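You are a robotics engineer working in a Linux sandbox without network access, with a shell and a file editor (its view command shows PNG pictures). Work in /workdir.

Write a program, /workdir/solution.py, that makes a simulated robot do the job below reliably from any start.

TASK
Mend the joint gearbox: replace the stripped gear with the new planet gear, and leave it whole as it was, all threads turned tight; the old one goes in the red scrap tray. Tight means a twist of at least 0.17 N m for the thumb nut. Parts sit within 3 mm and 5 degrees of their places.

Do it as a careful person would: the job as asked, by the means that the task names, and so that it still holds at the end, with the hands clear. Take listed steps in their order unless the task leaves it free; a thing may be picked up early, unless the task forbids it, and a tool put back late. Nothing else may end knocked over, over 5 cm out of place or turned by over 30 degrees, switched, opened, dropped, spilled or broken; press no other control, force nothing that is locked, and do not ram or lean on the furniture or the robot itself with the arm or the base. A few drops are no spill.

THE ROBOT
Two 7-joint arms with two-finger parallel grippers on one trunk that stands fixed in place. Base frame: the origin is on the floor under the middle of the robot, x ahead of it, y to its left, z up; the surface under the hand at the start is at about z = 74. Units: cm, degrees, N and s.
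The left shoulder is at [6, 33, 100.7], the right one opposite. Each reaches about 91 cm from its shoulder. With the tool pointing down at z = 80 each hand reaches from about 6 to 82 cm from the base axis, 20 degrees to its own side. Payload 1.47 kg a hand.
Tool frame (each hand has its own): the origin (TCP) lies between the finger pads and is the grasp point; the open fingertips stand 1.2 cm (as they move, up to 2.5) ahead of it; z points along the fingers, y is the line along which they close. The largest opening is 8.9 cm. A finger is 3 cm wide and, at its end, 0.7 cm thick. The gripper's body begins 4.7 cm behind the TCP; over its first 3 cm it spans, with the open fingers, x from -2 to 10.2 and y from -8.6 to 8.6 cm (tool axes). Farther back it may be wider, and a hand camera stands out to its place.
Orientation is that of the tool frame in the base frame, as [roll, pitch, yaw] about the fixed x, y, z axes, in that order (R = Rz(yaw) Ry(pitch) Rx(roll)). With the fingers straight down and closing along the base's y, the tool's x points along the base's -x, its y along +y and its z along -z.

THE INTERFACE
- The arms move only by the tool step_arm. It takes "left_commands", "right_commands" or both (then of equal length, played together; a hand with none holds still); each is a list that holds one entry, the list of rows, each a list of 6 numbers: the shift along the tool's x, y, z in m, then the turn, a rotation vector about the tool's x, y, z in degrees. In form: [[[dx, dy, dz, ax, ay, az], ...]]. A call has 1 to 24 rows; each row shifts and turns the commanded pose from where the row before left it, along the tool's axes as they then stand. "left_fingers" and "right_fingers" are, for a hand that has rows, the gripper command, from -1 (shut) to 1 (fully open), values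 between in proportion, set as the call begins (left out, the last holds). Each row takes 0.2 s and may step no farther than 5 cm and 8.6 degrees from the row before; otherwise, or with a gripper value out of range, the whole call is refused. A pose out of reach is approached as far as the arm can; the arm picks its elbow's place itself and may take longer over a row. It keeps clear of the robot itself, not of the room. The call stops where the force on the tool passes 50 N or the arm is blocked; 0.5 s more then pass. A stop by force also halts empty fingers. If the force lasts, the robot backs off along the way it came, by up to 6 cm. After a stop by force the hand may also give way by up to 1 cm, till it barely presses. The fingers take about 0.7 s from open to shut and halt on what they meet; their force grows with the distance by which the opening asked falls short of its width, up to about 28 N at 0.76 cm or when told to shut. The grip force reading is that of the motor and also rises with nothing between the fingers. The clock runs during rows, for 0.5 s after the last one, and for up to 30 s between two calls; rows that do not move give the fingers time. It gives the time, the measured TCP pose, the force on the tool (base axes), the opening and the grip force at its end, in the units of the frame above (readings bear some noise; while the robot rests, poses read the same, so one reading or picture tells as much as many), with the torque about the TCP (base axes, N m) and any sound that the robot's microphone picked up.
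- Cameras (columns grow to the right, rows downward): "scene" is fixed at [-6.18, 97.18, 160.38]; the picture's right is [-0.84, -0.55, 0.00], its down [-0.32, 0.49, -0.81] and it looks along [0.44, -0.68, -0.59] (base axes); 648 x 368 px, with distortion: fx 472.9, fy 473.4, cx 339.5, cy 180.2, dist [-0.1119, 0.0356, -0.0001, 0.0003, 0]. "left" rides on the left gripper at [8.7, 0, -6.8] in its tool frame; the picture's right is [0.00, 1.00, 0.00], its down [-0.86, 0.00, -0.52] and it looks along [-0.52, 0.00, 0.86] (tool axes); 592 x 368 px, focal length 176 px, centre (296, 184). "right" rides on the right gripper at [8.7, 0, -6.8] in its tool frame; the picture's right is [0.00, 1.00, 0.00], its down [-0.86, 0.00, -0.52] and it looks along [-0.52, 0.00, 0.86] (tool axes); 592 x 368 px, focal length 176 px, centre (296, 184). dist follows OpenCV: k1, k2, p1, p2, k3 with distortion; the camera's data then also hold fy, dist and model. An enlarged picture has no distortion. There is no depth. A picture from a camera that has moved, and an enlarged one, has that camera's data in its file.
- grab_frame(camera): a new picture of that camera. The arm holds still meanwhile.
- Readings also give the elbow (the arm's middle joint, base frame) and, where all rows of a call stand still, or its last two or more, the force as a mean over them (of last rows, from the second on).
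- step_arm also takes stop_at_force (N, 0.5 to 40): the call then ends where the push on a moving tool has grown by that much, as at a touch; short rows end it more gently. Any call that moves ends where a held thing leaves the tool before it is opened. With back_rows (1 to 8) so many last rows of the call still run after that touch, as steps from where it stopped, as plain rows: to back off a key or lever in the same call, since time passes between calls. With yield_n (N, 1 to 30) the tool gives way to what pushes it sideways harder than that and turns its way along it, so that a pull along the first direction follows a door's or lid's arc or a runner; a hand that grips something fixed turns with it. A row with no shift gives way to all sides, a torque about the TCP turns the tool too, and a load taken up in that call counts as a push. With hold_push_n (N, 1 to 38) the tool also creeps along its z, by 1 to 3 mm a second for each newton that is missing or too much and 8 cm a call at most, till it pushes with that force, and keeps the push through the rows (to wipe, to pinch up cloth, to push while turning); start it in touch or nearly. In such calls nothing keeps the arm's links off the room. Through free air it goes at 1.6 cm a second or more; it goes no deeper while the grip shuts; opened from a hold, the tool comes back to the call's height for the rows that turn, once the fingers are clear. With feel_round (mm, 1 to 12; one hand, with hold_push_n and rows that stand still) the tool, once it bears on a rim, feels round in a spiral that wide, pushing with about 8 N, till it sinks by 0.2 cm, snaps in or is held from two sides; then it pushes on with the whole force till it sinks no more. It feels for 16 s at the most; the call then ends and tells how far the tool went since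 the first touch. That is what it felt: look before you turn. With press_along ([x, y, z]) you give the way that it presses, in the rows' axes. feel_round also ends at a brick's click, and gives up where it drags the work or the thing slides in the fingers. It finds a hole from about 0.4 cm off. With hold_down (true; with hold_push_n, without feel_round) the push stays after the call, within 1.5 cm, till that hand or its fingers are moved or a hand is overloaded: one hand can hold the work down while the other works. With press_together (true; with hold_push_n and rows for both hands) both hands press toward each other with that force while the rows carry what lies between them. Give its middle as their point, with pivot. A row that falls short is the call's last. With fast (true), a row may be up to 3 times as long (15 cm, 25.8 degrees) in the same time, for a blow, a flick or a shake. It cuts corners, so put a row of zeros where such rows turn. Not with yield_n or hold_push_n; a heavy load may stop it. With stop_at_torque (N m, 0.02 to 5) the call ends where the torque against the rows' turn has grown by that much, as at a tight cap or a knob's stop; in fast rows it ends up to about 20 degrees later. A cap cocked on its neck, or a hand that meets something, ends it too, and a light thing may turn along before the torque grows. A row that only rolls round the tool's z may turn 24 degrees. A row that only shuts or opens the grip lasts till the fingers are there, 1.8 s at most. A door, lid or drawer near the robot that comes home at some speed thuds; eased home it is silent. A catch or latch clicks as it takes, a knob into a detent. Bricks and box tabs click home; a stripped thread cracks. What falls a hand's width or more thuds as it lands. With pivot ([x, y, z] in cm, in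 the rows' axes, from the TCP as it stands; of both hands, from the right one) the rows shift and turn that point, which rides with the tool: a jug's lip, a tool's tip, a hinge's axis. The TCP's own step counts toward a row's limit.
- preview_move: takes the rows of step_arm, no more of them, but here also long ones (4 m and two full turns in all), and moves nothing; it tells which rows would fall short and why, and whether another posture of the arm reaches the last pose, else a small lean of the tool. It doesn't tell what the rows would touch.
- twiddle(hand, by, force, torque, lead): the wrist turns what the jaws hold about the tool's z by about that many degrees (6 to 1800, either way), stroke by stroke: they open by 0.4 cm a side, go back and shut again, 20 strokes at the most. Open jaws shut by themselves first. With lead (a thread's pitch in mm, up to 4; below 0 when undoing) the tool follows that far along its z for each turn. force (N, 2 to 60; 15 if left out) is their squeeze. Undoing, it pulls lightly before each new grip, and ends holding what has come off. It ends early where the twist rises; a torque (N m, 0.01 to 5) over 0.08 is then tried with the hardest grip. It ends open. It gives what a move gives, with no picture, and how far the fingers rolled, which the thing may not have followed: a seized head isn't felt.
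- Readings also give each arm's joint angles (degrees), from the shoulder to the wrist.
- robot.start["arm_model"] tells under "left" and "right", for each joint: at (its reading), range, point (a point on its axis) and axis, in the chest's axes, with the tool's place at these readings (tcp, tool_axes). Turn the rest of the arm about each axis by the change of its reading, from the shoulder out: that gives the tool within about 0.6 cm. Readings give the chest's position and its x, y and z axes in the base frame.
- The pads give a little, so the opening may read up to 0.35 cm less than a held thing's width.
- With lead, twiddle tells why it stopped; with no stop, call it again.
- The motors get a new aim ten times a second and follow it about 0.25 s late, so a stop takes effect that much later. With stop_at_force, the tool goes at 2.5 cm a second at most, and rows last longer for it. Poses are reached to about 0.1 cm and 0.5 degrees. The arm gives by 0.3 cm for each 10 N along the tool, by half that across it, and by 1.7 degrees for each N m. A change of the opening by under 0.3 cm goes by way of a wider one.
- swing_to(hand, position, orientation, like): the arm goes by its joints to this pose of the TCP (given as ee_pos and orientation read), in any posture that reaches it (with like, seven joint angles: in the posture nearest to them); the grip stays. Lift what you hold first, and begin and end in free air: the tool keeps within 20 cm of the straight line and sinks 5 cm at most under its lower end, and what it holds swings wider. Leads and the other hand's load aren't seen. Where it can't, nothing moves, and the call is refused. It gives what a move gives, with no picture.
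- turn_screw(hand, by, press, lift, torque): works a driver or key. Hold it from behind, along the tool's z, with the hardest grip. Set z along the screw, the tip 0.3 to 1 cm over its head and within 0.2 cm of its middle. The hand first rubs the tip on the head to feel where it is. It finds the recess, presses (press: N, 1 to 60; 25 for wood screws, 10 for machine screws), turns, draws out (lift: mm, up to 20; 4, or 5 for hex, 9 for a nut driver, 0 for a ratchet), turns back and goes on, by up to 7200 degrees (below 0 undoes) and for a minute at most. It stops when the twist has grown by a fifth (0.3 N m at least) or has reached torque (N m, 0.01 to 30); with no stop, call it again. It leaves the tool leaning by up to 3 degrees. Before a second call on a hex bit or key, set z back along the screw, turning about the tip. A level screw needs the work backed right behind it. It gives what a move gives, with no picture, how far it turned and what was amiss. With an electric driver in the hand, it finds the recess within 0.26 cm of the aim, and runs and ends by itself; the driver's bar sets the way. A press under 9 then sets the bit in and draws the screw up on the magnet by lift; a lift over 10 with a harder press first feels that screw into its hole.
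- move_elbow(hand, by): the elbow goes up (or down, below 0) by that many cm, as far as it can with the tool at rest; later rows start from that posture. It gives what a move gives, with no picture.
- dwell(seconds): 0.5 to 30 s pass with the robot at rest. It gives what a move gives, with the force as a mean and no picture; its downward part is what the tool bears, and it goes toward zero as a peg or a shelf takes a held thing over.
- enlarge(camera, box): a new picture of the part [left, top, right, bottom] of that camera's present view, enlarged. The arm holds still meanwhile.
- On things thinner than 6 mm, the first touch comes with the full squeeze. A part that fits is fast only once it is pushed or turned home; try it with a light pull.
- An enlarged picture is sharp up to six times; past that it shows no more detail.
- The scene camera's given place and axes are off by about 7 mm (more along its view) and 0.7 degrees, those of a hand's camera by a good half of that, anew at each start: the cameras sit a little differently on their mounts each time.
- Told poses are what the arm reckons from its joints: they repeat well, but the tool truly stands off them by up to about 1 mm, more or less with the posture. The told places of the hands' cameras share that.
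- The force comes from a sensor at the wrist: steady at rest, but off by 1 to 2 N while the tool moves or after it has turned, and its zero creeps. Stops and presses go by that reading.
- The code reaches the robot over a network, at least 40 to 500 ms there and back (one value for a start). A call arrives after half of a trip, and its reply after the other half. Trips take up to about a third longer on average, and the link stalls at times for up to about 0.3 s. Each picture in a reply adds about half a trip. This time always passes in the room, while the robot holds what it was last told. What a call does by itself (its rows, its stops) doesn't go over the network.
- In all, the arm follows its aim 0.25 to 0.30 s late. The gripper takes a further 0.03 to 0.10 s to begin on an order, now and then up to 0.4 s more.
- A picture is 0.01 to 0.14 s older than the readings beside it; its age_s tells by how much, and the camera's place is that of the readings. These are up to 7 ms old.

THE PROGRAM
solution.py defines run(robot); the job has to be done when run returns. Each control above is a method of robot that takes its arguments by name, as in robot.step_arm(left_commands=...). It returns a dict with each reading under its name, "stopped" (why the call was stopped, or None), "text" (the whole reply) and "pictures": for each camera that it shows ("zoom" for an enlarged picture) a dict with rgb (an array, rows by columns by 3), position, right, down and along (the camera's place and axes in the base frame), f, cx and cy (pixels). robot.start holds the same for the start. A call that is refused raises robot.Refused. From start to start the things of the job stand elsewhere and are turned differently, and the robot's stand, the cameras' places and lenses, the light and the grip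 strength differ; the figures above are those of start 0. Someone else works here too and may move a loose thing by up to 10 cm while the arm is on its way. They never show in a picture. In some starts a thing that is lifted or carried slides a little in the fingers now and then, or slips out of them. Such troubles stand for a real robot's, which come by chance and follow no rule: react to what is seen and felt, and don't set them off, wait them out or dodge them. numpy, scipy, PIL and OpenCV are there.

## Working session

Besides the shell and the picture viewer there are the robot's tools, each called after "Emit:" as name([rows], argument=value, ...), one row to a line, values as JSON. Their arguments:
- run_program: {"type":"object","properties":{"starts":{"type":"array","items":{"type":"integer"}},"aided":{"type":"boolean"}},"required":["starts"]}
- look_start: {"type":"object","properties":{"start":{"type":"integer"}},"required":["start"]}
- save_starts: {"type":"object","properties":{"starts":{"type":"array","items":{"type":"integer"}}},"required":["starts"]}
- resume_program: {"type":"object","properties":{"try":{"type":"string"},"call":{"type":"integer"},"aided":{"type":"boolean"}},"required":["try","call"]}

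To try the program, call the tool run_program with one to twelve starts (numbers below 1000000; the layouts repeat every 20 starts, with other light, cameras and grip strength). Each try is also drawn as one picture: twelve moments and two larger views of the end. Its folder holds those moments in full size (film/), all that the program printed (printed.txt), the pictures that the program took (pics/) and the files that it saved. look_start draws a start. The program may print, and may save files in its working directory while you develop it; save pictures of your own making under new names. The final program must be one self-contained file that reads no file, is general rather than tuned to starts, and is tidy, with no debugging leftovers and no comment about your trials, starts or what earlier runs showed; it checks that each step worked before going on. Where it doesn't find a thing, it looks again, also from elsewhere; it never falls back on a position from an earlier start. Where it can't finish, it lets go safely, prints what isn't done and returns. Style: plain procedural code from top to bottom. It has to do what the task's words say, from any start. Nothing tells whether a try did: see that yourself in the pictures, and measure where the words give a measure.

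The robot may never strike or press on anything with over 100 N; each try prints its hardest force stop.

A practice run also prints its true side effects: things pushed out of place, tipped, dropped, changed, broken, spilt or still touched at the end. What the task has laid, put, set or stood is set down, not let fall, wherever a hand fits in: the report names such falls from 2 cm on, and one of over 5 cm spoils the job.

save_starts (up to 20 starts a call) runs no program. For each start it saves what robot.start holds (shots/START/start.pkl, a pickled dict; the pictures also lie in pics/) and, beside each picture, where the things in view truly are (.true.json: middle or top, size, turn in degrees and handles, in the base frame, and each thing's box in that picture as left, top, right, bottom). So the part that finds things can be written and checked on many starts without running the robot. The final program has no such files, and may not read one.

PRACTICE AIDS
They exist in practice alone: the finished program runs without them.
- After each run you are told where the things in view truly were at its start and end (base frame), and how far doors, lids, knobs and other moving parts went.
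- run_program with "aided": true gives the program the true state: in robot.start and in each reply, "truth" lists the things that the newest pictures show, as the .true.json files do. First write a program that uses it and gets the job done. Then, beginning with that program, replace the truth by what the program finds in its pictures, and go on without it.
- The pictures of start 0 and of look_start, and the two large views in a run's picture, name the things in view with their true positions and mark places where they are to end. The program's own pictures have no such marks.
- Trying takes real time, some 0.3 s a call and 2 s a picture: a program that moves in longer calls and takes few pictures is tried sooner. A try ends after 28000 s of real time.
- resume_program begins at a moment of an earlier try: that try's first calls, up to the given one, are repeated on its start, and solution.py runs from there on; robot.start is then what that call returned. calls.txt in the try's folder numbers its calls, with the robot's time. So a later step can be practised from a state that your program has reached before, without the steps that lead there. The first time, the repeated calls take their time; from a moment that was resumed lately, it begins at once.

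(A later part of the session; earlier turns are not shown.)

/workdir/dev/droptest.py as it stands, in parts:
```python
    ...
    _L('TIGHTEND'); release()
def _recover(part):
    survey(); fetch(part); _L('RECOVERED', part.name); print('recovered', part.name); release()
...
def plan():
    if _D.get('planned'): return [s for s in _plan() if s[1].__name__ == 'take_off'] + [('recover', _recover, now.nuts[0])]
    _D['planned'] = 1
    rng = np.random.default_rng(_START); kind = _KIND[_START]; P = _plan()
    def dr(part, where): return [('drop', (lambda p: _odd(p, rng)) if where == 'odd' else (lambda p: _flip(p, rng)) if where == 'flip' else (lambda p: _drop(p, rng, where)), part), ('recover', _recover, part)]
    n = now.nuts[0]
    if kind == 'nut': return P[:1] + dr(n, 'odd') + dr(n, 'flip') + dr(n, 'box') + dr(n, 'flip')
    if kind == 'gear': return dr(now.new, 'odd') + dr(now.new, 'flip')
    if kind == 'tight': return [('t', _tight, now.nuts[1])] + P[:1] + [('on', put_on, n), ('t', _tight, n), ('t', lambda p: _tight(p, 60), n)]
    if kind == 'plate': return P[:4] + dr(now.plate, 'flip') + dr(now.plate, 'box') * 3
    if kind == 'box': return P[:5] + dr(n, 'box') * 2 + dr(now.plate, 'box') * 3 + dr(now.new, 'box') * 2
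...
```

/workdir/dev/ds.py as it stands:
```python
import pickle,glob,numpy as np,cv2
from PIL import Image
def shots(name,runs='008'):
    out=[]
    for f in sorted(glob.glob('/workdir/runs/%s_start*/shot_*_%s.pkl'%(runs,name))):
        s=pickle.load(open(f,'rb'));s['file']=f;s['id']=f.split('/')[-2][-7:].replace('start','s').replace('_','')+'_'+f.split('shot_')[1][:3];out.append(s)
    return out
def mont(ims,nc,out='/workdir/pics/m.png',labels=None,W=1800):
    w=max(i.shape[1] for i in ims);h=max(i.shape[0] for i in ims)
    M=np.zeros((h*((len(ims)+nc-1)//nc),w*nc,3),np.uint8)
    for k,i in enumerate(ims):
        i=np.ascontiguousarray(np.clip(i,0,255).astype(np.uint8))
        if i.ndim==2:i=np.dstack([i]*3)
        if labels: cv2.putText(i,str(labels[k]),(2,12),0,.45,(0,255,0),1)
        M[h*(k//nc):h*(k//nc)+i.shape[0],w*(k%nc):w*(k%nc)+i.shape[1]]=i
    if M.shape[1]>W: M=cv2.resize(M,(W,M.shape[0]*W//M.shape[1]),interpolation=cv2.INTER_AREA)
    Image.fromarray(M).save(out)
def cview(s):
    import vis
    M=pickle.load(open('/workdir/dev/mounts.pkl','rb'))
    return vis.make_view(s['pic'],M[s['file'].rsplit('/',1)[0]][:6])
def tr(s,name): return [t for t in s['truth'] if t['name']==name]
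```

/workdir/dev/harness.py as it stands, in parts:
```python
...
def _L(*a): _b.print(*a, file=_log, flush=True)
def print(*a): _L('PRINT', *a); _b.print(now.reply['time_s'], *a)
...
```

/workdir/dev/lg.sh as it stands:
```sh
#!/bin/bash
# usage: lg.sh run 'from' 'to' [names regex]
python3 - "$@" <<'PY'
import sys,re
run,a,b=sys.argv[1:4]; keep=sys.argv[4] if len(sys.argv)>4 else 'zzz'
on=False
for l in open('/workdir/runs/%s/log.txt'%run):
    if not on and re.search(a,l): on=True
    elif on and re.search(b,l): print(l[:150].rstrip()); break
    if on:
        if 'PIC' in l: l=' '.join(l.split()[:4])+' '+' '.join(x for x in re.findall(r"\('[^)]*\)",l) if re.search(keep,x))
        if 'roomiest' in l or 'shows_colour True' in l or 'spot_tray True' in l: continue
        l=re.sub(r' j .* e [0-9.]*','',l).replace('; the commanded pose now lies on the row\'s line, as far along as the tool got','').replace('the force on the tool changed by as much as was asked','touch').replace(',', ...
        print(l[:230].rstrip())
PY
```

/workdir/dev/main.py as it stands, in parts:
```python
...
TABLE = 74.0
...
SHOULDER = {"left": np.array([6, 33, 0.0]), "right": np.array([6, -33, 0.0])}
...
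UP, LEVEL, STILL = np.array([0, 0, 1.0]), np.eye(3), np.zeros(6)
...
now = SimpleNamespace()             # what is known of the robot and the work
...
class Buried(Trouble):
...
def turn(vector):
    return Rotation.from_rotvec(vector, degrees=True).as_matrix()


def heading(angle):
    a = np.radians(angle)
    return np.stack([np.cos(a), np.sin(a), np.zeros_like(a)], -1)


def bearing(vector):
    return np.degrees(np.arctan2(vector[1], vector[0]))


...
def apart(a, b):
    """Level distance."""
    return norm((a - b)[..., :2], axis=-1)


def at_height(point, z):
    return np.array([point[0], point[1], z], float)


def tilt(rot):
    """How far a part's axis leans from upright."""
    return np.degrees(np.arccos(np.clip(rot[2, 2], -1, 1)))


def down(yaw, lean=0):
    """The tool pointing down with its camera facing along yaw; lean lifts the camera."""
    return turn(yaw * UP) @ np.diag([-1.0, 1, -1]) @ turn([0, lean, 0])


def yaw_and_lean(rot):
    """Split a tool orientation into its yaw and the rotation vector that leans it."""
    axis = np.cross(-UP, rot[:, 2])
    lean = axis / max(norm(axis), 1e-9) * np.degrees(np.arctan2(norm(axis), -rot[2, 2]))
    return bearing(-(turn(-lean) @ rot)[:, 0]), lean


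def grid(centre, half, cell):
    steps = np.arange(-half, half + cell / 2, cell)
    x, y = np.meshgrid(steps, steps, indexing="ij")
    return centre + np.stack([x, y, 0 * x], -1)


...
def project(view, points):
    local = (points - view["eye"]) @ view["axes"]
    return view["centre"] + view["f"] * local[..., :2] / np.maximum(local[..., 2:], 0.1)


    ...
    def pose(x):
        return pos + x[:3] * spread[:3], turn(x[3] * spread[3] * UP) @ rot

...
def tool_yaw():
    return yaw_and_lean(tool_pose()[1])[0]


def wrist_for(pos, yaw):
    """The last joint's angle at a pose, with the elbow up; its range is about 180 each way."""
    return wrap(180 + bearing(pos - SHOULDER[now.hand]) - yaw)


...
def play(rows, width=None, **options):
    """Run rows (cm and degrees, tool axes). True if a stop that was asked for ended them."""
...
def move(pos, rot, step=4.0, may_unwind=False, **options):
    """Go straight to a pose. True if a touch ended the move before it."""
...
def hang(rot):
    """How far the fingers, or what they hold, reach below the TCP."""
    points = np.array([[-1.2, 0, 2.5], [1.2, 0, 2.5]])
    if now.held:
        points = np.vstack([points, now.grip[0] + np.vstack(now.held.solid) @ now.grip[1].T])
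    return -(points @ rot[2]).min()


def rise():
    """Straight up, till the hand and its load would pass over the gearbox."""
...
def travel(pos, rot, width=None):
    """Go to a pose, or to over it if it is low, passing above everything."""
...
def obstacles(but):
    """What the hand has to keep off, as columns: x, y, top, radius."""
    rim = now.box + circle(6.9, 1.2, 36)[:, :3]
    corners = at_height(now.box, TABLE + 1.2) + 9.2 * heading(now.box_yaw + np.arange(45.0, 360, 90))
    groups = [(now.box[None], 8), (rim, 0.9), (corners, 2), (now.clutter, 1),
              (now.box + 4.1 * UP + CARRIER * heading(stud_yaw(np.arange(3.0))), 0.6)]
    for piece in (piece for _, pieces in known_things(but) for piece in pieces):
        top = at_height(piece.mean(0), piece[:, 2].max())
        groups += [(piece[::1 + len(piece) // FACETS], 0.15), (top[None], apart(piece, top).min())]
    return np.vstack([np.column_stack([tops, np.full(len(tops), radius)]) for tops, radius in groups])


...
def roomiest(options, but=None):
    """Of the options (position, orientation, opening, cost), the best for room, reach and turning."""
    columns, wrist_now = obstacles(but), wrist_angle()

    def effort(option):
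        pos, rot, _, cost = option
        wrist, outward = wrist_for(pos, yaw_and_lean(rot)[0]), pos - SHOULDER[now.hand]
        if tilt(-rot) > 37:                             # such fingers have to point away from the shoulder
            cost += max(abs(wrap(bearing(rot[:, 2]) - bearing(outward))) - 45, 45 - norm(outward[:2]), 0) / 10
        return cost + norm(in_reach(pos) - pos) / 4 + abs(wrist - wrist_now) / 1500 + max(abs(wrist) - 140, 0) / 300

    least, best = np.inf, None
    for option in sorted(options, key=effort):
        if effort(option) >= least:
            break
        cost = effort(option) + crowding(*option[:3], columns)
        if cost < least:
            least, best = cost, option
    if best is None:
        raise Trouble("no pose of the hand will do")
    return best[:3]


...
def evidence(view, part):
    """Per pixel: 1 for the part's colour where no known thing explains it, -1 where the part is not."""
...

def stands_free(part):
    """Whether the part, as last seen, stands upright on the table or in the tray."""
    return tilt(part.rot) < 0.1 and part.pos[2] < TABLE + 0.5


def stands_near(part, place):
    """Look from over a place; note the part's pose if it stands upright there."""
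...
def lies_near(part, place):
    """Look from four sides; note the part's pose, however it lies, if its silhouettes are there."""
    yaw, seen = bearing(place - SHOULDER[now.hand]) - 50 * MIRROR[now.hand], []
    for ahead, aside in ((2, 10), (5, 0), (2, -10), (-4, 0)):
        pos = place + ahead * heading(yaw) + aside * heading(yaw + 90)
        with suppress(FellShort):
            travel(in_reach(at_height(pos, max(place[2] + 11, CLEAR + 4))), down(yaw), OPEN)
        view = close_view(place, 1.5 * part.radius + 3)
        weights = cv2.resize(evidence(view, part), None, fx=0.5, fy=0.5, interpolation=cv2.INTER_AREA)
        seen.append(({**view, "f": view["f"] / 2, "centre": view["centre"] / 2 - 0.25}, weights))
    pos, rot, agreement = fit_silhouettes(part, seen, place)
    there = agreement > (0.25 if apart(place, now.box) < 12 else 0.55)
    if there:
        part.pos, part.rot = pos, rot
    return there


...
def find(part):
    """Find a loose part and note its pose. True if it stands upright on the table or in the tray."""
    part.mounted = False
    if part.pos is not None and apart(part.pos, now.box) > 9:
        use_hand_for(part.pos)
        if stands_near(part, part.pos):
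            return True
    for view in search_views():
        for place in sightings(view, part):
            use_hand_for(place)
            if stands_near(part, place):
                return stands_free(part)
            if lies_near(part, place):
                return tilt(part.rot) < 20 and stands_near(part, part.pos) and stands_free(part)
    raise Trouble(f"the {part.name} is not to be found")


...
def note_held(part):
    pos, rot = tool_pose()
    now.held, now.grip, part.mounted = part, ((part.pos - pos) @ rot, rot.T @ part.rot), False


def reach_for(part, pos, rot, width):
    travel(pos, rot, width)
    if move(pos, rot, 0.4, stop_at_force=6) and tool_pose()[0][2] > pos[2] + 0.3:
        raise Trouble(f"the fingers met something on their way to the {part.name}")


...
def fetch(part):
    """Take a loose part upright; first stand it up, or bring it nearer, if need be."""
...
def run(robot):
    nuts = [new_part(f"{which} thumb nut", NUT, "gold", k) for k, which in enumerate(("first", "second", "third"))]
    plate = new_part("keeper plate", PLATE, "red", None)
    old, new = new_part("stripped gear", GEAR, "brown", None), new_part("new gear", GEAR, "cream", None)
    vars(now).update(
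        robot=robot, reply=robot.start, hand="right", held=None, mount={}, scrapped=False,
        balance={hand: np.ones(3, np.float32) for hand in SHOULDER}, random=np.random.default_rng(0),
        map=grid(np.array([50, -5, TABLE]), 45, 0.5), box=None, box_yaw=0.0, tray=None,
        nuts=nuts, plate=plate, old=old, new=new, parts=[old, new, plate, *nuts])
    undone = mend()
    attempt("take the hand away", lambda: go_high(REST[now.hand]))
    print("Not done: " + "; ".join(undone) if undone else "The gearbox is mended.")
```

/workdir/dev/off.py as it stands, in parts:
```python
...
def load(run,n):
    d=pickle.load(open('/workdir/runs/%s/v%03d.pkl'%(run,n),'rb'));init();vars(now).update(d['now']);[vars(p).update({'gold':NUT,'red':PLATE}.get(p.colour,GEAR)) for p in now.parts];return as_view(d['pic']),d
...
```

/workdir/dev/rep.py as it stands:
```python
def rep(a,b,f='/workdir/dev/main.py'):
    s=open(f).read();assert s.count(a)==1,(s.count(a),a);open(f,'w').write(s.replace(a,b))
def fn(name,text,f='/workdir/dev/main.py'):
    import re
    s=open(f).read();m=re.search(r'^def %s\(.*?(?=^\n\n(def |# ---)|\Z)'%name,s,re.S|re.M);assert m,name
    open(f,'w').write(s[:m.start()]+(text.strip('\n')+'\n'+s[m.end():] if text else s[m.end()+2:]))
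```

View /workdir/runs/019_start529368/both.png

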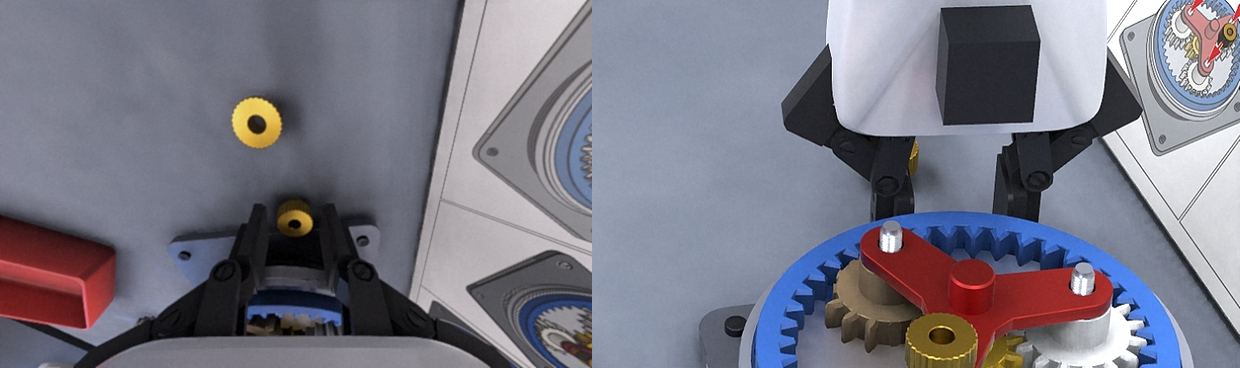

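```bash
cd /workdir/dev; python3 - <<'E'
from rep import *
rep('''    corners = at_height(now.box, TABLE + 1.2) + 9.2 * heading(now.box_yaw + np.arange(45.0, 360, 90))
    groups = [(now.box[None], 8), (rim, 0.9), (corners, 2), (now.clutter, 1),
''','''    foot = at_height(now.box, TABLE + 1.2) + grid(np.zeros(3), 6.4, 1.6).reshape(-1, 3) @ turn(-now.box_yaw * UP)
    groups = [(now.box[None], 8.6), (rim, 0.9), (foot, 1.8), (now.clutter, 1),
''')
rep('''    """Of the options (position, orientation, opening, cost), the best for room, reach and turning."""
''','''    """Of the options (position, orientation, opening, cost), the best for room, reach and turning.

    A grasp that has just failed is avoided.
    """
''')
rep('''        wrist, outward = wrist_for(pos, yaw_and_lean(rot)[0]), pos - SHOULDER[now.hand]
''','''        cost += sum(norm(pos - was) < 0.4 and norm(rot - how) < 0.6 for was, how in now.tried)
        wrist, outward = wrist_for(pos, yaw_and_lean(rot)[0]), pos - SHOULDER[now.hand]
''')
fn('stands_free','''
def stands_free(part):
    """Whether the part, as last seen, stands upright on the table or in the tray, and open to a plain grasp."""
    hindered = apart(part.pos, now.box) < 10.5 or any(apart(part.pos, was) < 0.5 for was, _ in now.tried)
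    return tilt(part.rot) < 0.1 and part.pos[2] < TABLE + 0.5 and not hindered
''')
rep('''        if stands_near(part, part.pos):
            return True
''','''        if stands_near(part, part.pos):
            return stands_free(part)
''')
rep('"""Find a loose part and note its pose. True if it stands upright on the table or in the tray."""','"""Find a loose part and note its pose. True if it stands free."""')
rep('''def reach_for(part, pos, rot, width):
''','''def reach_for(part, pos, rot, width):
    now.tried.append((pos, rot))
''')
rep('''rot.T @ part.rot), False
''','''rot.T @ part.rot), False
    now.tried.clear()
''')
rep('held=None, mount={}, scrapped=False,','held=None, tried=[], mount={}, scrapped=False,')
rep('''    if there:
        part.pos, part.rot = pos, rot
''','''    if there:
        alike = [rot @ turn(by * UP) for by in range(0, 360, part.period or 360)]
        part.pos, part.rot = pos, min(alike, key=lambda turned: norm(turned - part.rot))
''')
D='/workdir/dev/droptest.py'
rep('''def _recover(part):''','''def _near(part, rng, where):
    fetch(part); rise()
    if where == 'side': a = now.box_yaw + 90 * rng.integers(4) + rng.uniform(-15, 15); p = now.box + (8.6 + part.radius) * heading(a)
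    if where == 'corner': a = now.box_yaw + 90 * rng.integers(4) + rng.uniform(22, 68); p = now.box + rng.uniform(9.7, 11) * heading(a)
    if where == 'intray': p = now.tray + now.tray_rot @ np.r_[(now.tray_half - part.radius - 0.2) * rng.choice([-1, 1], 2), 0]
    if where == 'bytray':
        c = [now.tray + now.tray_rot @ np.r_[(now.tray_half + part.radius + 0.5) * s, 0] for s in ([1, 0], [-1, 0], [0, 1], [0, -1])]
        p = min((x for x in c if apart(x, now.box) > 11), key=lambda x: x[0] + x[1])
    if where == 'bygear': find_ = now.new.pos; p = find_ + 3.9 * heading(bearing(find_ - now.box) + 90)
    r = down(tool_yaw()); travel(p, r)
    move(at_height(p, {'side': 76.5, 'corner': 76.5, 'bygear': 75.3}.get(where, 76.8) + hang(r)), r, 0.4, stop_at_force=5)
    now.held = None; play([STILL] * 3, width=part.width + 0.5); rise(); _L('DROP', part.name, where)
def _recover(part):''',D)
rep('''    n = now.nuts[0]
''','''    n = now.nuts[0]
    if kind == 'near': return P[:1] + [('f', lambda p: [find(p), None][1], now.new)] + sum(([('drop', lambda p, w=w: _near(p, rng, w), n), ('recover', _recover, n)] for w in ('side', 'corner', 'intray', 'bytray', 'bygear', 'side', 'corner')), [])
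''',D)
open(D,'a').write("_KIND.update({s: 'near' for s in (100, 102, 104, 107, 108, 114)})\nif _START not in _KIND: plan = _plan\n")
E
python3 -c "import main"; awk 'length>120' main.py; cat main.py harness.py droptest.py > ../solution.py
```

```text
(no output)
```

Emit:
run_program(starts=[529368,100,102,104,107,114], aided=true)

```text
start 529368: the program ran to its end; ended at 1099 s after 478 calls; force stops 0; side effects: none; picture: runs/020_start529368/film.png
truly, at the start (base frame, cm): joint motor middle [51.6, -14.5, 78.2], turned -98.0 degrees; ring gear middle [51.6, -14.5, 78.9], turned -8.0 degrees; sun gear middle [51.6, -14.5, 79.6], turned -98.0 degrees; planet gear middle [55.6, -15.1, 79.6], turned -8.0 degrees; planet gear middle [32.8, -19.3, 75.3], turned 140.0 degrees; planet gear middle [49.1, -17.8, 79.6], turned -128.0 degrees; keeper plate middle [52.6, -14.7, 81.9], turned -98.0 degrees; thumb nut middle [55.6, -15.1, 82.4], turned -98.0 degrees; thumb nut middle [50.0, -10.8, 82.4], turned -98.0 degrees; thumb nut middle [49.1, -17.7, 82.4], turned -98.0 degrees; stripped gear middle [50.1, -10.9, 79.6], turned 112.0 degrees; red scrap tray top [31.4, -4.9, 74.4], turned -44.0 degrees; scrap tray middle [31.4, -4.9, 75.5], turned -44.0 degrees; gearbox leaflet middle [73.9, -6.3, 87.3], turned -92.0 degrees; orange plug middle [39.4, -41.9, 74.7], turned 0.0 degrees; red plug middle [33.2, -41.9, 74.7], turned 0.0 degrees
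truly, at the end (base frame, cm): joint motor middle [51.5, -14.5, 78.2], turned -98.0 degrees; ring gear middle [51.5, -14.5, 78.9], turned -8.0 degrees; sun gear middle [51.5, -14.5, 79.6], turned -98.0 degrees; planet gear middle [55.5, -15.1, 79.6], turned -8.0 degrees; planet gear middle [49.9, -10.8, 79.6], turned -175.0 degrees; planet gear middle [49.0, -17.8, 79.6], turned -128.0 degrees; keeper plate middle [52.6, -14.7, 81.9], turned -98.0 degrees; thumb nut middle [55.5, -15.1, 82.5], turned -105.0 degrees; thumb nut middle [50.0, -10.8, 82.5], turned -141.0 degrees; thumb nut middle [49.0, -17.8, 82.5], turned -82.0 degrees; stripped gear middle [31.5, -5.0, 75.7], turned 142.0 degrees; red scrap tray top [31.4, -4.9, 74.4], turned -44.0 degrees; red plug middle [33.2, -41.9, 74.7], turned 0.0 degrees; black plug middle [27.0, -41.9, 74.6], turned 0.0 degrees; orange plug middle [39.4, -41.9, 74.7], turned 0.0 degrees
136.9 Trying to take off the first thumb nut: the first thumb nut slipped out of the fingers.
639.1 Trying to put on the first thumb nut: the fingers did not close on the first thumb nut.
1099.2 The gearbox is mended.

start 100: the program ran to its end; ended at 1244 s after 475 calls; force stops 0; side effects: none; picture: runs/020_start100/film.png
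truly, at the start (base frame, cm): joint motor middle [38.3, 16.9, 78.2], turned -92.0 degrees; ring gear middle [38.3, 16.9, 78.9], turned -2.0 degrees; sun gear middle [38.3, 16.9, 79.6], turned -92.0 degrees; planet gear middle [42.3, 16.7, 79.6], turned -2.0 degrees; planet gear middle [43.9, 1.0, 75.3], turned 56.0 degrees; planet gear middle [36.1, 13.4, 79.6], turned -122.0 degrees; keeper plate middle [39.3, 16.8, 81.9], turned -92.0 degrees; thumb nut middle [42.3, 16.7, 82.4], turned -92.0 degrees; thumb nut middle [36.4, 20.4, 82.4], turned -92.0 degrees; thumb nut middle [36.1, 13.4, 82.4], turned -92.0 degrees; stripped gear middle [36.4, 20.4, 79.6], turned 118.0 degrees; red scrap tray top [54.1, 11.7, 74.4], turned 91.0 degrees; scrap tray middle [54.1, 11.7, 75.5], turned 91.0 degrees; gearbox leaflet middle [73.2, 6.0, 87.3], turned -94.0 degrees; orange plug middle [39.4, -26.9, 74.7], turned 0.0 degrees; red plug middle [33.2, -26.9, 74.7], turned 0.0 degrees
truly, at the end (base frame, cm): joint motor middle [38.3, 16.8, 78.2], turned -92.0 degrees; ring gear middle [38.2, 16.9, 78.9], turned -2.0 degrees; sun gear middle [38.3, 16.8, 79.6], turned -92.0 degrees; planet gear middle [42.3, 16.7, 79.6], turned -1.0 degrees; planet gear middle [43.9, 1.0, 75.3], turned 56.0 degrees; planet gear middle [36.1, 13.4, 79.6], turned -123.0 degrees; keeper plate middle [39.3, 16.8, 81.9], turned -92.0 degrees; thumb nut middle [52.2, 15.3, 75.6], turned -76.0 degrees; thumb nut middle [36.4, 20.4, 82.4], turned -92.0 degrees; thumb nut middle [36.1, 13.4, 82.4], turned -92.0 degrees; stripped gear middle [36.4, 20.4, 79.6], turned 118.0 degrees; red scrap tray top [54.9, 11.8, 74.4], turned 92.0 degrees; red plug middle [33.2, -26.9, 74.7], turned 0.0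 degrees; black plug middle [27.0, -26.9, 74.6], turned 0.0 degrees; orange plug middle [39.4, -26.9, 74.7], turned 0.0 degrees
295.8 recovered first thumb nut
508.0 recovered first thumb nut
642.6 Trying to recover: the fingers met something on their way to the first thumb nut.
708.3 Trying to recover: the fingers met something on their way to the first thumb nut.
772.0 Trying to recover: the fingers met something on their way to the first thumb nut.
835.1 Trying to recover: the fingers met something on their way to the first thumb nut.
891.6 Trying to recover: the fingers met something on their way to the first thumb nut.
964.6 Trying to recover: the fingers met something on their way to the first thumb nut.
1041.5 Trying to recover: the fingers met something on their way to the first thumb nut.
1108.6 Trying to recover: the fingers met something on their way to the first thumb nut.
1171.0 Trying to recover: the fingers met something on their way to the first thumb nut.
1233.5 Trying to recover: the fingers met something on their way to the first thumb nut.
1243.5 Not done: recover; drop; recover; drop; recover; drop; recover; drop; recover

start 102: the program ran to its end; ended at 1303 s after 726 calls; force stops 0; side effects: none; picture: runs/020_start102/film.png
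truly, at the start (base frame, cm): joint motor middle [44.7, 2.2, 78.2], turned -107.0 degrees; ring gear middle [44.7, 2.2, 78.9], turned -17.0 degrees; sun gear middle [44.7, 2.2, 79.6], turned -107.0 degrees; planet gear middle [48.6, 1.0, 79.6], turned -17.0 degrees; planet gear middle [27.3, -10.0, 75.3], turned -16.0 degrees; planet gear middle [41.7, -0.5, 79.6], turned -137.0 degrees; keeper plate middle [45.7, 1.9, 81.9], turned -107.0 degrees; thumb nut middle [48.5, 1.0, 82.4], turned -107.0 degrees; thumb nut middle [43.8, 6.2, 82.4], turned -107.0 degrees; thumb nut middle [41.7, -0.5, 82.4], turned -107.0 degrees; stripped gear middle [43.8, 6.1, 79.6], turned 103.0 degrees; red scrap tray top [46.5, 20.5, 74.4], turned -90.0 degrees; scrap tray middle [46.5, 20.5, 75.5], turned -90.0 degrees; orange plug middle [39.4, -31.9, 74.7], turned 0.0 degrees; red plug middle [33.2, -31.9, 74.7], turned 0.0 degrees; black plug middle [27.0, -31.9, 74.6], turned 0.0 degrees
truly, at the end (base frame, cm): joint motor middle [44.7, 2.2, 78.2], turned -107.0 degrees; ring gear middle [44.7, 2.1, 78.9], turned -17.0 degrees; sun gear middle [44.7, 2.2, 79.6], turned -107.0 degrees; planet gear middle [48.5, 1.0, 79.6], turned -17.0 degrees; planet gear middle [27.3, -10.0, 75.3], turned -16.0 degrees; planet gear middle [41.7, -0.5, 79.6], turned -137.0 degrees; keeper plate middle [45.7, 1.9, 81.9], turned -107.0 degrees; thumb nut middle [46.6, 13.9, 75.2], turned -23.0 degrees; thumb nut middle [43.8, 6.2, 82.4], turned -107.0 degrees; thumb nut middle [41.7, -0.5, 82.4], turned -107.0 degrees; stripped gear middle [43.8, 6.1, 79.6], turned 103.0 degrees; red scrap tray top [46.6, 21.2, 74.4], turned -90.0 degrees; red plug middle [33.2, -31.9, 74.7], turned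 0.0 degrees; black plug middle [27.0, -31.9, 74.6], turned 0.0 degrees; orange plug middle [39.4, -31.9, 74.7], turned 0.0 degrees
244.5 recovered first thumb nut
379.4 Trying to recover: the first thumb nut is not to be found.
475.7 Trying to recover: the first thumb nut is not to be found.
576.9 Trying to recover: the first thumb nut is not to be found.
674.4 Trying to recover: the first thumb nut is not to be found.
779.0 Trying to recover: the first thumb nut is not to be found.
875.2 Trying to recover: the first thumb nut is not to be found.
975.3 Trying to recover: the first thumb nut is not to be found.
1085.4 Trying to recover: the first thumb nut is not to be found.
1188.6 Trying to recover: the first thumb nut is not to be found.
1289.5 Trying to recover: the first thumb nut is not to be found.
1302.6 Not done: recover; drop; recover; drop; recover; drop; recover; drop; recover; drop; recover

start 104: the program ran to its end; ended at 1290 s after 530 calls; force stops 0; side effects: none; picture: runs/020_start104/film.png
truly, at the start (base frame, cm): joint motor middle [41.2, -14.7, 78.2], turned -106.0 degrees; ring gear middle [41.2, -14.7, 78.9], turned -16.0 degrees; sun gear middle [41.2, -14.7, 79.6], turned -106.0 degrees; planet gear middle [45.1, -15.8, 79.6], turned -16.0 degrees; planet gear middle [56.3, -7.3, 75.3], turned -73.0 degrees; planet gear middle [38.2, -17.5, 79.6], turned -136.0 degrees; keeper plate middle [42.2, -15.0, 81.9], turned -106.0 degrees; thumb nut middle [45.1, -15.8, 82.4], turned -106.0 degrees; thumb nut middle [40.2, -10.8, 82.4], turned -106.0 degrees; thumb nut middle [38.3, -17.5, 82.4], turned -106.0 degrees; stripped gear middle [40.2, -10.9, 79.6], turned 104.0 degrees; red scrap tray top [56.5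, 10.5, 74.4], turned -90.0 degrees; black plug middle [37.0, -41.9, 74.6], turned 0.0 degrees; red plug middle [43.2, -41.9, 74.7], turned 0.0 degrees; orange plug middle [49.4, -41.9, 74.7], turned 0.0 degrees; scrap tray middle [56.5, 10.5, 75.5], turned -90.0 degrees
truly, at the end (base frame, cm): joint motor middle [41.2, -14.7, 78.2], turned -106.0 degrees; ring gear middle [41.2, -14.6, 78.9], turned -16.0 degrees; sun gear middle [41.2, -14.7, 79.6], turned -106.0 degrees; planet gear middle [45.1, -15.8, 79.6], turned -16.0 degrees; planet gear middle [56.3, -7.3, 75.3], turned -73.0 degrees; planet gear middle [38.3, -17.5, 79.6], turned -136.0 degrees; keeper plate middle [42.2, -15.0, 81.9], turned -106.0 degrees; thumb nut middle [62.3, 14.3, 75.3], turned -19.0 degrees; thumb nut middle [40.2, -10.8, 82.4], turned -106.0 degrees; thumb nut middle [38.3, -17.5, 82.4], turned -106.0 degrees; stripped gear middle [40.2, -10.9, 79.6], turned 104.0 degrees; red scrap tray top [58.9, 11.1, 74.4], turned -98.0 degrees; black plug middle [37.0, -41.9, 74.6], turned 0.0 degrees; red plug middle [43.2, -41.9, 74.7], turned 0.0 degrees; orange plug middle [49.4, -41.9, 74.7], turned 0.0 degrees
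626.1 recovered first thumb nut
875.4 recovered first thumb nut
961.9 Trying to recover: the fingers met something on their way to the first thumb nut.
1004.1 Trying to recover: the fingers met something on their way to the first thumb nut.
1042.0 Trying to recover: the fingers met something on their way to the first thumb nut.
1062.1 Trying to recover: the fingers met something on their way to the first thumb nut.
1096.6 Trying to recover: the fingers met something on their way to the first thumb nut.
1117.0 Trying to recover: the fingers met something on their way to the first thumb nut.
1154.7 Trying to recover: the fingers met something on their way to the first thumb nut.
1198.8 Trying to recover: the fingers met something on their way to the first thumb nut.
1237.5 Trying to recover: the fingers met something on their way to the first thumb nut.
1280.2 Trying to recover: the fingers met something on their way to the first thumb nut.
1289.5 Not done: recover; drop; recover; drop; recover; drop; recover; drop; recover

start 107: the program ran to its end; ended at 2871 s after 1484 calls; force stops 0; side effects: none; picture: runs/020_start107/film.png
truly, at the start (base frame, cm): joint motor middle [36.7, -10.0, 78.2], turned -132.0 degrees; ring gear middle [36.7, -10.0, 78.9], turned -42.0 degrees; sun gear middle [36.7, -10.0, 79.6], turned -132.0 degrees; planet gear middle [39.7, -12.7, 79.6], turned -42.0 degrees; planet gear middle [60.1, -15.6, 75.3], turned -107.0 degrees; planet gear middle [32.8, -11.3, 79.6], turned -162.0 degrees; keeper plate middle [37.5, -10.7, 81.9], turned -132.0 degrees; thumb nut middle [39.7, -12.7, 82.4], turned -132.0 degrees; thumb nut middle [37.6, -6.1, 82.4], turned -132.0 degrees; thumb nut middle [32.9,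 -11.3, 82.4], turned -132.0 degrees; stripped gear middle [37.6, -6.1, 79.6], turned 78.0 degrees; red scrap tray top [46.5, 10.5, 74.4], turned -90.0 degrees; scrap tray middle [46.5, 10.5, 75.5], turned -90.0 degrees; orange plug middle [39.4, -41.9, 74.7], turned 0.0 degrees; red plug middle [33.2, -41.9, 74.7], turned 0.0 degrees; gearbox leaflet middle [76.2, -4.8, 87.3], turned -89.0 degrees
truly, at the end (base frame, cm): joint motor middle [36.7, -10.0, 78.2], turned -132.0 degrees; ring gear middle [36.7, -10.0, 78.9], turned -42.0 degrees; sun gear middle [36.7, -10.0, 79.6], turned -132.0 degrees; planet gear middle [39.7, -12.7, 79.6], turned -42.0 degrees; planet gear middle [60.1, -15.6, 75.3], turned -107.0 degrees; planet gear middle [32.8, -11.3, 79.6], turned -162.0 degrees; keeper plate middle [37.5, -10.7, 81.9], turned -132.0 degrees; thumb nut middle [49.4, 13.8, 75.5], turned -138.0 degrees; thumb nut middle [37.6, -6.1, 82.4], turned -132.0 degrees; thumb nut middle [32.9, -11.3, 82.4], turned -132.0 degrees; stripped gear middle [37.6, -6.1, 79.6], turned 78.0 degrees; red scrap tray top [46.5, 10.5, 74.4], turned -90.0 degrees; red plug middle [33.2, -41.9, 74.7], turned 0.0 degrees; black plug middle [27.0, -41.9, 74.6], turned 0.0 degrees; orange plug middle [39.4, -41.9, 74.7], turned 0.0 degrees
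262.5 Trying to recover: the fingers met something on their way to the first thumb nut.
359.7 recovered first thumb nut
471.5 recovered first thumb nut
711.7 Trying to recover: the first thumb nut is not to be found.
914.4 Trying to recover: the first thumb nut is not to be found.
1129.3 Trying to recover: the first thumb nut is not to be found.
1393.5 Trying to recover: the first thumb nut is not to be found.
1657.8 Trying to recover: the first thumb nut is not to be found.
1882.2 Trying to recover: the first thumb nut is not to be found.
2136.2 Trying to recover: the first thumb nut is not to be found.
2340.7 Trying to recover: the first thumb nut is not to be found.
2593.3 Trying to recover: the first thumb nut is not to be found.
2858.9 Trying to recover: the first thumb nut is not to be found.
2871.1 Not done: recover; drop; recover; drop; recover; drop; recover; drop; recover

start 114: the program ran to its end; ended at 1021 s after 442 calls; force stops 0; side effects: gb scrap was pushed out of place; picture: runs/020_start114/film.png
truly, at the start (base frame, cm): joint motor middle [32.7, -17.7, 78.2], turned -78.0 degrees; ring gear middle [32.7, -17.7, 78.9], turned 12.0 degrees; sun gear middle [32.7, -17.7, 79.6], turned -78.0 degrees; planet gear middle [36.6, -16.8, 79.6], turned 12.0 degrees; planet gear middle [54.1, -23.9, 75.3], turned -122.0 degrees; planet gear middle [31.4, -21.6, 79.6], turned -108.0 degrees; keeper plate middle [33.7, -17.5, 81.9], turned -78.0 degrees; thumb nut middle [36.6, -16.8, 82.4], turned -78.0 degrees; thumb nut middle [29.9, -14.7, 82.4], turned -78.0 degrees; thumb nut middle [31.5, -21.6, 82.4], turned -78.0 degrees; stripped gear middle [30.0, -14.8, 79.6], turned 132.0 degrees; red scrap tray top [50.9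, -3.9, 74.4], turned 83.0 degrees; scrap tray middle [50.9, -3.9, 75.5], turned 83.0 degrees; gearbox leaflet middle [71.1, -1.0, 87.3], turned -89.0 degrees; orange plug middle [39.4, -36.9, 74.7], turned 0.0 degrees; red plug middle [33.2, -36.9, 74.7], turned 0.0 degrees
truly, at the end (base frame, cm): joint motor middle [32.7, -17.7, 78.2], turned -78.0 degrees; ring gear middle [32.6, -17.7, 78.9], turned 12.0 degrees; sun gear middle [32.7, -17.7, 79.6], turned -78.0 degrees; planet gear middle [36.6, -16.8, 79.6], turned 12.0 degrees; planet gear middle [54.1, -23.9, 75.3], turned -122.0 degrees; planet gear middle [31.4, -21.6, 79.6], turned -108.0 degrees; keeper plate middle [33.7, -17.5, 81.9], turned -78.0 degrees; thumb nut middle [52.7, 6.3, 75.3], turned -84.0 degrees; thumb nut middle [29.9, -14.7, 82.4], turned -78.0 degrees; thumb nut middle [31.5, -21.6, 82.4], turned -78.0 degrees; stripped gear middle [30.0, -14.8, 79.6], turned 132.0 degrees; red scrap tray top [51.8, 2.6, 74.4], turned 85.0 degrees; red plug middle [33.2, -36.9, 74.7], turned 0.0 degrees; black plug middle [27.0, -36.9, 74.6], turned 0.0 degrees; orange plug middle [39.4, -36.9, 74.7], turned 0.0 degrees
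352.8 recovered first thumb nut
494.8 recovered first thumb nut
584.1 Trying to recover: the fingers met something on their way to the first thumb nut.
639.8 Trying to recover: the fingers met something on their way to the first thumb nut.
691.3 Trying to recover: the fingers met something on their way to the first thumb nut.
728.7 Trying to recover: the fingers met something on their way to the first thumb nut.
774.1 Trying to recover: the fingers met something on their way to the first thumb nut.
821.0 Trying to recover: the fingers met something on their way to the first thumb nut.
868.6 Trying to recover: the fingers met something on their way to the first thumb nut.
914.0 Trying to recover: the fingers met something on their way to the first thumb nut.
960.4 Trying to recover: the fingers met something on their way to the first thumb nut.
1008.6 Trying to recover: the fingers met something on their way to the first thumb nut.
1020.9 Not done: recover; drop; recover; drop; recover; drop; recover; drop; recover
```

```bash
cd /workdir/dev; ./lg.sh 020_start102 'DROP.*corner' 'PRINT' zzz | grep -E 'PIC|sightings|_near|fit|shows' | cut -c1-110 | head -40;  ./lg.sh 020_start107 'DROP.*intray' 'PRINT' zzz | grep -E 'PIC|sightings|_near' | cut -c1-90 | head -16; cd ..; python3 dev/rec.py 020_start104 thumb 140 1010 | cut -c1-190
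```

```text
PIC 27 call 127
>>> stands_near first thumb nut [52.09 9.06 78.32] t 289.6 call 127
PIC 28 call 129
 fit ([53.5  7.21 74. ]R(y0.0 t0.0)0.45)
 stands_near False [52.09 9.06 78.32]R(y0.0 t0.5)[-0.01 0.01 1. ]
PIC 29 call 132
 sightings ([ 39.38 -32.01 75. ])
>>> stands_near first thumb nut [ 39.38 -32.01 75. ] t 300.8 call 132
PIC 30 call 134
 fit ([ 39.36 -31.39 74. ]R(y0.0 t0.0)0.31)
 stands_near False [52.09 9.06 78.32]R(y0.0 t0.5)[-0.01 0.01 1. ]
>>> lies_near first thumb nut [ 39.38 -32.01 75. ] t 304.5 call 134
PIC 31 call 136
PIC 32 call 138
PIC 33 call 140
PIC 34 call 142
 lies_near False [52.09 9.06 78.32]R(y0.0 t0.5)[-0.01 0.01 1. ]
PIC 35 call 144
 fit ([44.7 2.2 78.3]R(y0.0 t0.0)0.96)
 fit ([44.7 2.3 78.3]R(y-17.2 t0.0)0.95)
 sightings ()
PIC 36 call 147
 sightings ([ 39.35 -32.04 75. ])
>>> stands_near first thumb nut [ 39.35 -32.04 75. ] t 325.2 call 147
PIC 37 call 149
 fit ([ 39.28 -31.33 74. ]R(y0.0 t0.0)0.33)
 stands_near False [52.09 9.06 78.32]R(y0.0 t0.5)[-0.01 0.01 1. ]
>>> lies_near first thumb nut [ 39.35 -32.04 75. ] t 330.1 call 149
PIC 38 call 151
PIC 39 call 153
PIC 40 call 155
PIC 41 call 157
 lies_near False [52.09 9.06 78.32]R(y0.0 t0.5)[-0.01 0.01 1. ]
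PIC 42 call 160
 sightings ([ 39.47 -32.18 75. ])
>>> stands_near first thumb nut [ 39.47 -32.18 75. ] t 346.0 call 160
PIC 43 call 162
 fit ([ 39.33 -31.37 74. ]R(y0.0 t0.0)0.34)
 stands_near False [52.09 9.06 78.32]R(y0.0 t0.5)[-0.01 0.01 1. ]
>>> lies_near first thumb nut [ 39.47 -32.18 75. ] t 348.9 call 162
PIC 58 call 236
PIC 59 call 241
PIC 60 call 243
PIC 61 call 245
PIC 62 call 247
PIC 63 call 249
PIC 64 call 251
PIC 65 call 253
PIC 66 call 255
PIC 67 call 257
>>> stands_near first thumb nut [49.51 14.61 76.86] t 549.6 call 257
PIC 68 call 259
 stands_near False [49.51 14.61 76.86]R(y0.0 t0.0)[ 0. -0. 1.]
PIC 69 call 262
 sightings ([ 39.35 -42.13 75. ])
PIC 70 call 267

145 p15 stan 50.5 -1.5 74.9 t0 | true 50.4 -1.6 74.9 t0
152 p17 stan 56.3 -7.3 74.9 t0 | true 50.4 -1.6 74.9 t0
154 p18 stan 50.5 -1.5 74.9 t0 | true 50.4 -1.6 74.9 t0; pick 50.5 -1.5 76.75 lean 0 yaw -30 w 2.4
 181 DROP first thumb nut side
202 p27 lies 29.7 -6.1 74.9 t180 | true 29.6 -6.2 74.9 t180; pick 29.8 -5.9 76.94 lean -35 yaw -90 w 2.4; set(0.25) 37.7 5.4 76.67 lean 55 yaw -149 w 2.4
278 p34 lies 41.5 8.4 74.9 t180 | true 41.4 8.3 74.9 t180; pick 40.7 8.0 76.68 lean 56 yaw -150 w 2.35; set(0.21) 41.5 10.3 76.95 lean -35 yaw -90 w 2.35
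338 p41 lies 41.5 6.5 74.9 t180 | true 41.4 6.4 74.9 t180; pick 40.7 6.2 76.67 lean 55 yaw -165 w 2.4; set(0.20) 41.4 8.4 76.94 lean -35 yaw -85 w 2.4
396 p48 lies 41.8 5.2 74.9 t180 | true 41.7 5.1 74.9 t180; pick 40.9 5.0 76.66 lean 55 yaw -165 w 2.4; set(0.19) 41.4 6.9 76.93 lean -35 yaw -85 w 2.4
455 p55 lies 41.8 3.8 74.9 t180 | true 41.7 3.7 74.9 t180; pick 41.0 3.8 76.67 lean 55 yaw 179 w 2.35; set(0.22) 41.7 5.8 76.96 lean -35 yaw -80 w 2.35
514 p62 lies 42.4 2.7 74.9 t180 | true 42.3 2.6 74.9 t180; pick 41.6 2.8 76.70 lean 55 yaw 179 w 2.35; set(0.21) 42.1 4.4 76.95 lean -35 yaw -80 w 2.35
573 p69 lies 43.1 -0.1 74.9 t180 | true 43.0 -0.1 74.9 t180; pick 43.3 -0.3 76.92 lean -20 yaw -45 w 2.35; set(0.26) 43.5 5.5 76.68 lean 55 yaw -165 w 2.35
617 p70 stan 43.3 5.4 74.9 t0 | true 43.2 5.4 74.9 t0; pick 43.2 5.5 77.01 lean 0 yaw -165 w 2.35
 626 PRINT recovered first thumb nut
634 p72 stan 43.2 5.5 74.9 t0 | true 43.1 5.5 74.9 t0; pick 43.2 5.6 76.91 lean 0 yaw -165 w 2.35
 661 DROP first thumb nut corner
686 p81 lies 43.7 -27.0 74.9 t180 | true 43.6 -27.0 74.9 t180; pick 43.8 -27.0 77.75 lean 0 yaw 119 w 1.57; set(-0.03) 37.7 1.6 77.11 lean 55 yaw 179 w 1.57
761 p88 lies 40.6 1.6 74.9 t180 | true 40.5 1.5 74.9 t180; pick 39.7 1.7 76.70 lean 55 yaw 179 w 2.35; set(0.19) 44.6 3.0 76.93 lean -35 yaw -59 w 2.35
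822 p95 lies 45.2 2.0 75.1 t62 | true 45.1 1.9 75.1 t60; pick 45.6 1.6 76.67 lean 0 yaw 137 w 2.48; set(0.27) 43.7 7.3 76.69 lean 55 yaw -162 w 2.48
866 p96 stan 44.6 7.6 74.9 t0 | true 44.6 7.5 74.9 t0; pick 44.7 7.4 76.92 lean 0 yaw -162 w 2.35
 875 PRINT recovered first thumb nut
883 p98 stan 44.7 7.4 74.9 t0 | true 44.7 7.4 74.9 t0; pick 44.7 7.4 76.97 lean 0 yaw -162 w 2.35
 910 DROP first thumb nut intray
954 p110 stan 59.5 14.3 75.3 t0 | true 59.4 14.2 75.3 t0
 961 met something on their way to the first thumb nut.
977 p112 stan 59.8 14.3 75.3 t0 | true 59.8 14.2 75.3 t0
 1004 met something on their way to the first thumb nut.
```

```bash
cd /workdir/dev; cat off.py | head -20; grep -n "PIC 28 \|PIC 27 \|lower" ../runs/020_start104/log.txt | head -5 | cut -c1-40; ./lg.sh 020_start104 'PIC 34 ' 'PIC 35 ' | grep ' M ' | cut -c1-130; python3 - <<'E'
from off import *
ims=[]
for r,n,p in (('020_start107',68,None),('020_start107',69,(49.4,13.8,75.5)),('020_start102',29,(46.6,13.9,75.2)),('020_start102',36,(46.6,13.9,75.2))):
    v,d=load(r,n); im=np.clip(v['image'],0,255).astype(np.uint8)
    if p:
        u=project(v,np.array(p)).astype(int); im=im[u[1]-25:u[1]+25,u[0]-40:u[0]+40]
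        print((evidence(v,now.nuts[0])>0)[u[1]-8:u[1]+8,u[0]-8:u[0]+8].sum())
    ims.append(cv2.resize(im,(400,250),interpolation=cv2.INTER_CUBIC))
from PIL import Image
Image.fromarray(np.vstack([np.hstack(ims[:2]),np.hstack(ims[2:])])).save('../pics/m.png')
E
```

```text
from ds import *
import main
from main import *
np.set_printoptions(precision=2,suppress=True,linewidth=170)
def init():
    nuts = [new_part(f"{which} thumb nut", NUT, "gold", k) for k, which in enumerate(("first", "second", "third"))]
    plate = new_part("keeper plate", PLATE, "red", None)
    old, new = new_part("stripped gear", GEAR, "brown", None), new_part("new gear", GEAR, "cream", None)
    vars(now).update(hand='right', held=None, mount={},balance={hand: np.ones(3, np.float32) for hand in SHOULDER}, random=np.random.default_rng(0),
        map=grid(np.array([50, -5, TABLE]), 45, 0.5), box=None, box_yaw=0.0, tray=None,nuts=nuts, plate=plate, old=old, new=new, parts=[old, new, plate, *nuts])
def bal(s):
    colours = sample(as_view(s['pic']), grid(at_height(LOOKOUTS[0], TABLE), 18, 0.5)).reshape(-1, 3)
    colours = colours[colours.min(1) > 50]
    now.balance['right'] = now.balance['right'] * np.median(colours.mean(1, keepdims=True) / colours, 0)
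def load(run,n):
    d=pickle.load(open('/workdir/runs/%s/v%03d.pkl'%(run,n),'rb'));init();vars(now).update(d['now']);[vars(p).update({'gold':NUT,'red':PLATE}.get(p.colour,GEAR)) for p in now.parts];return as_view(d['pic']),d
def draw(view,model,pos,rot,im=None,col=(0,255,0),k=1):
    if im is None: im=cv2.resize(np.clip(view['image'],0,255).astype(np.uint8),None,fx=k,fy=k,interpolation=cv2.INTER_CUBIC)
    pts=visible_edges(view,model,pos,rot)[0] if model.shape[1]>3 else model
    for u in project(view,pos+pts@rot.T): cv2.circle(im,tuple(int(x) for x in np.round(((u+.5)*k-.5)*16)),12,col,-1,cv2.LINE_AA,4)
126:<<< lower 0.11
228:  PIC 27 call 113 ('joint', [41.2, -
245:<<< lower 0.25
253:  PIC 28 call 126 ('joint', [41.2, -
294:<<< lower 0.21
 M 140 289.0 r step [40.49 8.02 87.1] [166.1 -49.5 47.7] F [-0.1 0.1 0.0] Mz -0.02 w 3.35
 M 141 290.2 r step [40.83 8.02 87.04] [179.8 -55.1 30.1] F [-0.2 0.0 -0.2] Mz 0.0 w 3.35
 M 142 295.6 r step [40.78 7.94 77.68] [179.7 -55.1 30.1] F [-0.1 0.0 0.3] Mz 0.0 w 3.35
 M 143 297.0 r step [40.81 8.01 76.63] [179.9 -55.3 30.0] F [0.6 -0.5 2.5] Mz 0.01 w 3.35
 M 144 298.2 r step [40.7 8.03 76.68] [-179.9 -55.5 29.8] F [-0.1 -0.1 3.6] Mz 0.04 w 2.35
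 M 145 303.6 r step [40.85 8.03 87.12] [179.9 -55.3 29.9] F [0.1 0.2 -0.3] Mz -0.02 w 2.35
 M 146 308.2 r step [41.45 10.35 87.39] [-179.7 35.0 89.7] F [0.5 -0.4 -0.3] Mz -0.05 w 2.35
 M 147 313.9 r step [41.48 10.3 77.72] [179.5 35.1 89.8] F [-0.1 0.2 -0.2] Mz 0.01 w 2.35
 M 148 314.9 r step [41.51 10.29 77.28] [179.5 35.2 89.7] F [-0.1 -0.1 -0.4] Mz 0.0 w 2.35
 M 149 316.5 r step [41.52 10.29 76.95] [179.5 35.2 89.7] F [0.1 0.1 0.6] Mz -0.02 w 2.35 stopped in row 5 (right hand): touch
 M 150 317.5 r step [41.52 10.28 76.95] [179.5 35.2 89.7] F [0.2 0.3 0.2] Mz -0.02 w 3.56
 M 151 322.5 r step [41.48 10.15 87.31] [179.5 35.2 89.7] F [0.0 0.0 -0.2] Mz 0.0 w 3.56
 M 152 324.4 r step [41.57 9.35 87.11] [-179.9 -0.1 90.1] F [-0.2 0.4 -0.3] Mz 0.0 w 8.88
11
53
36
```

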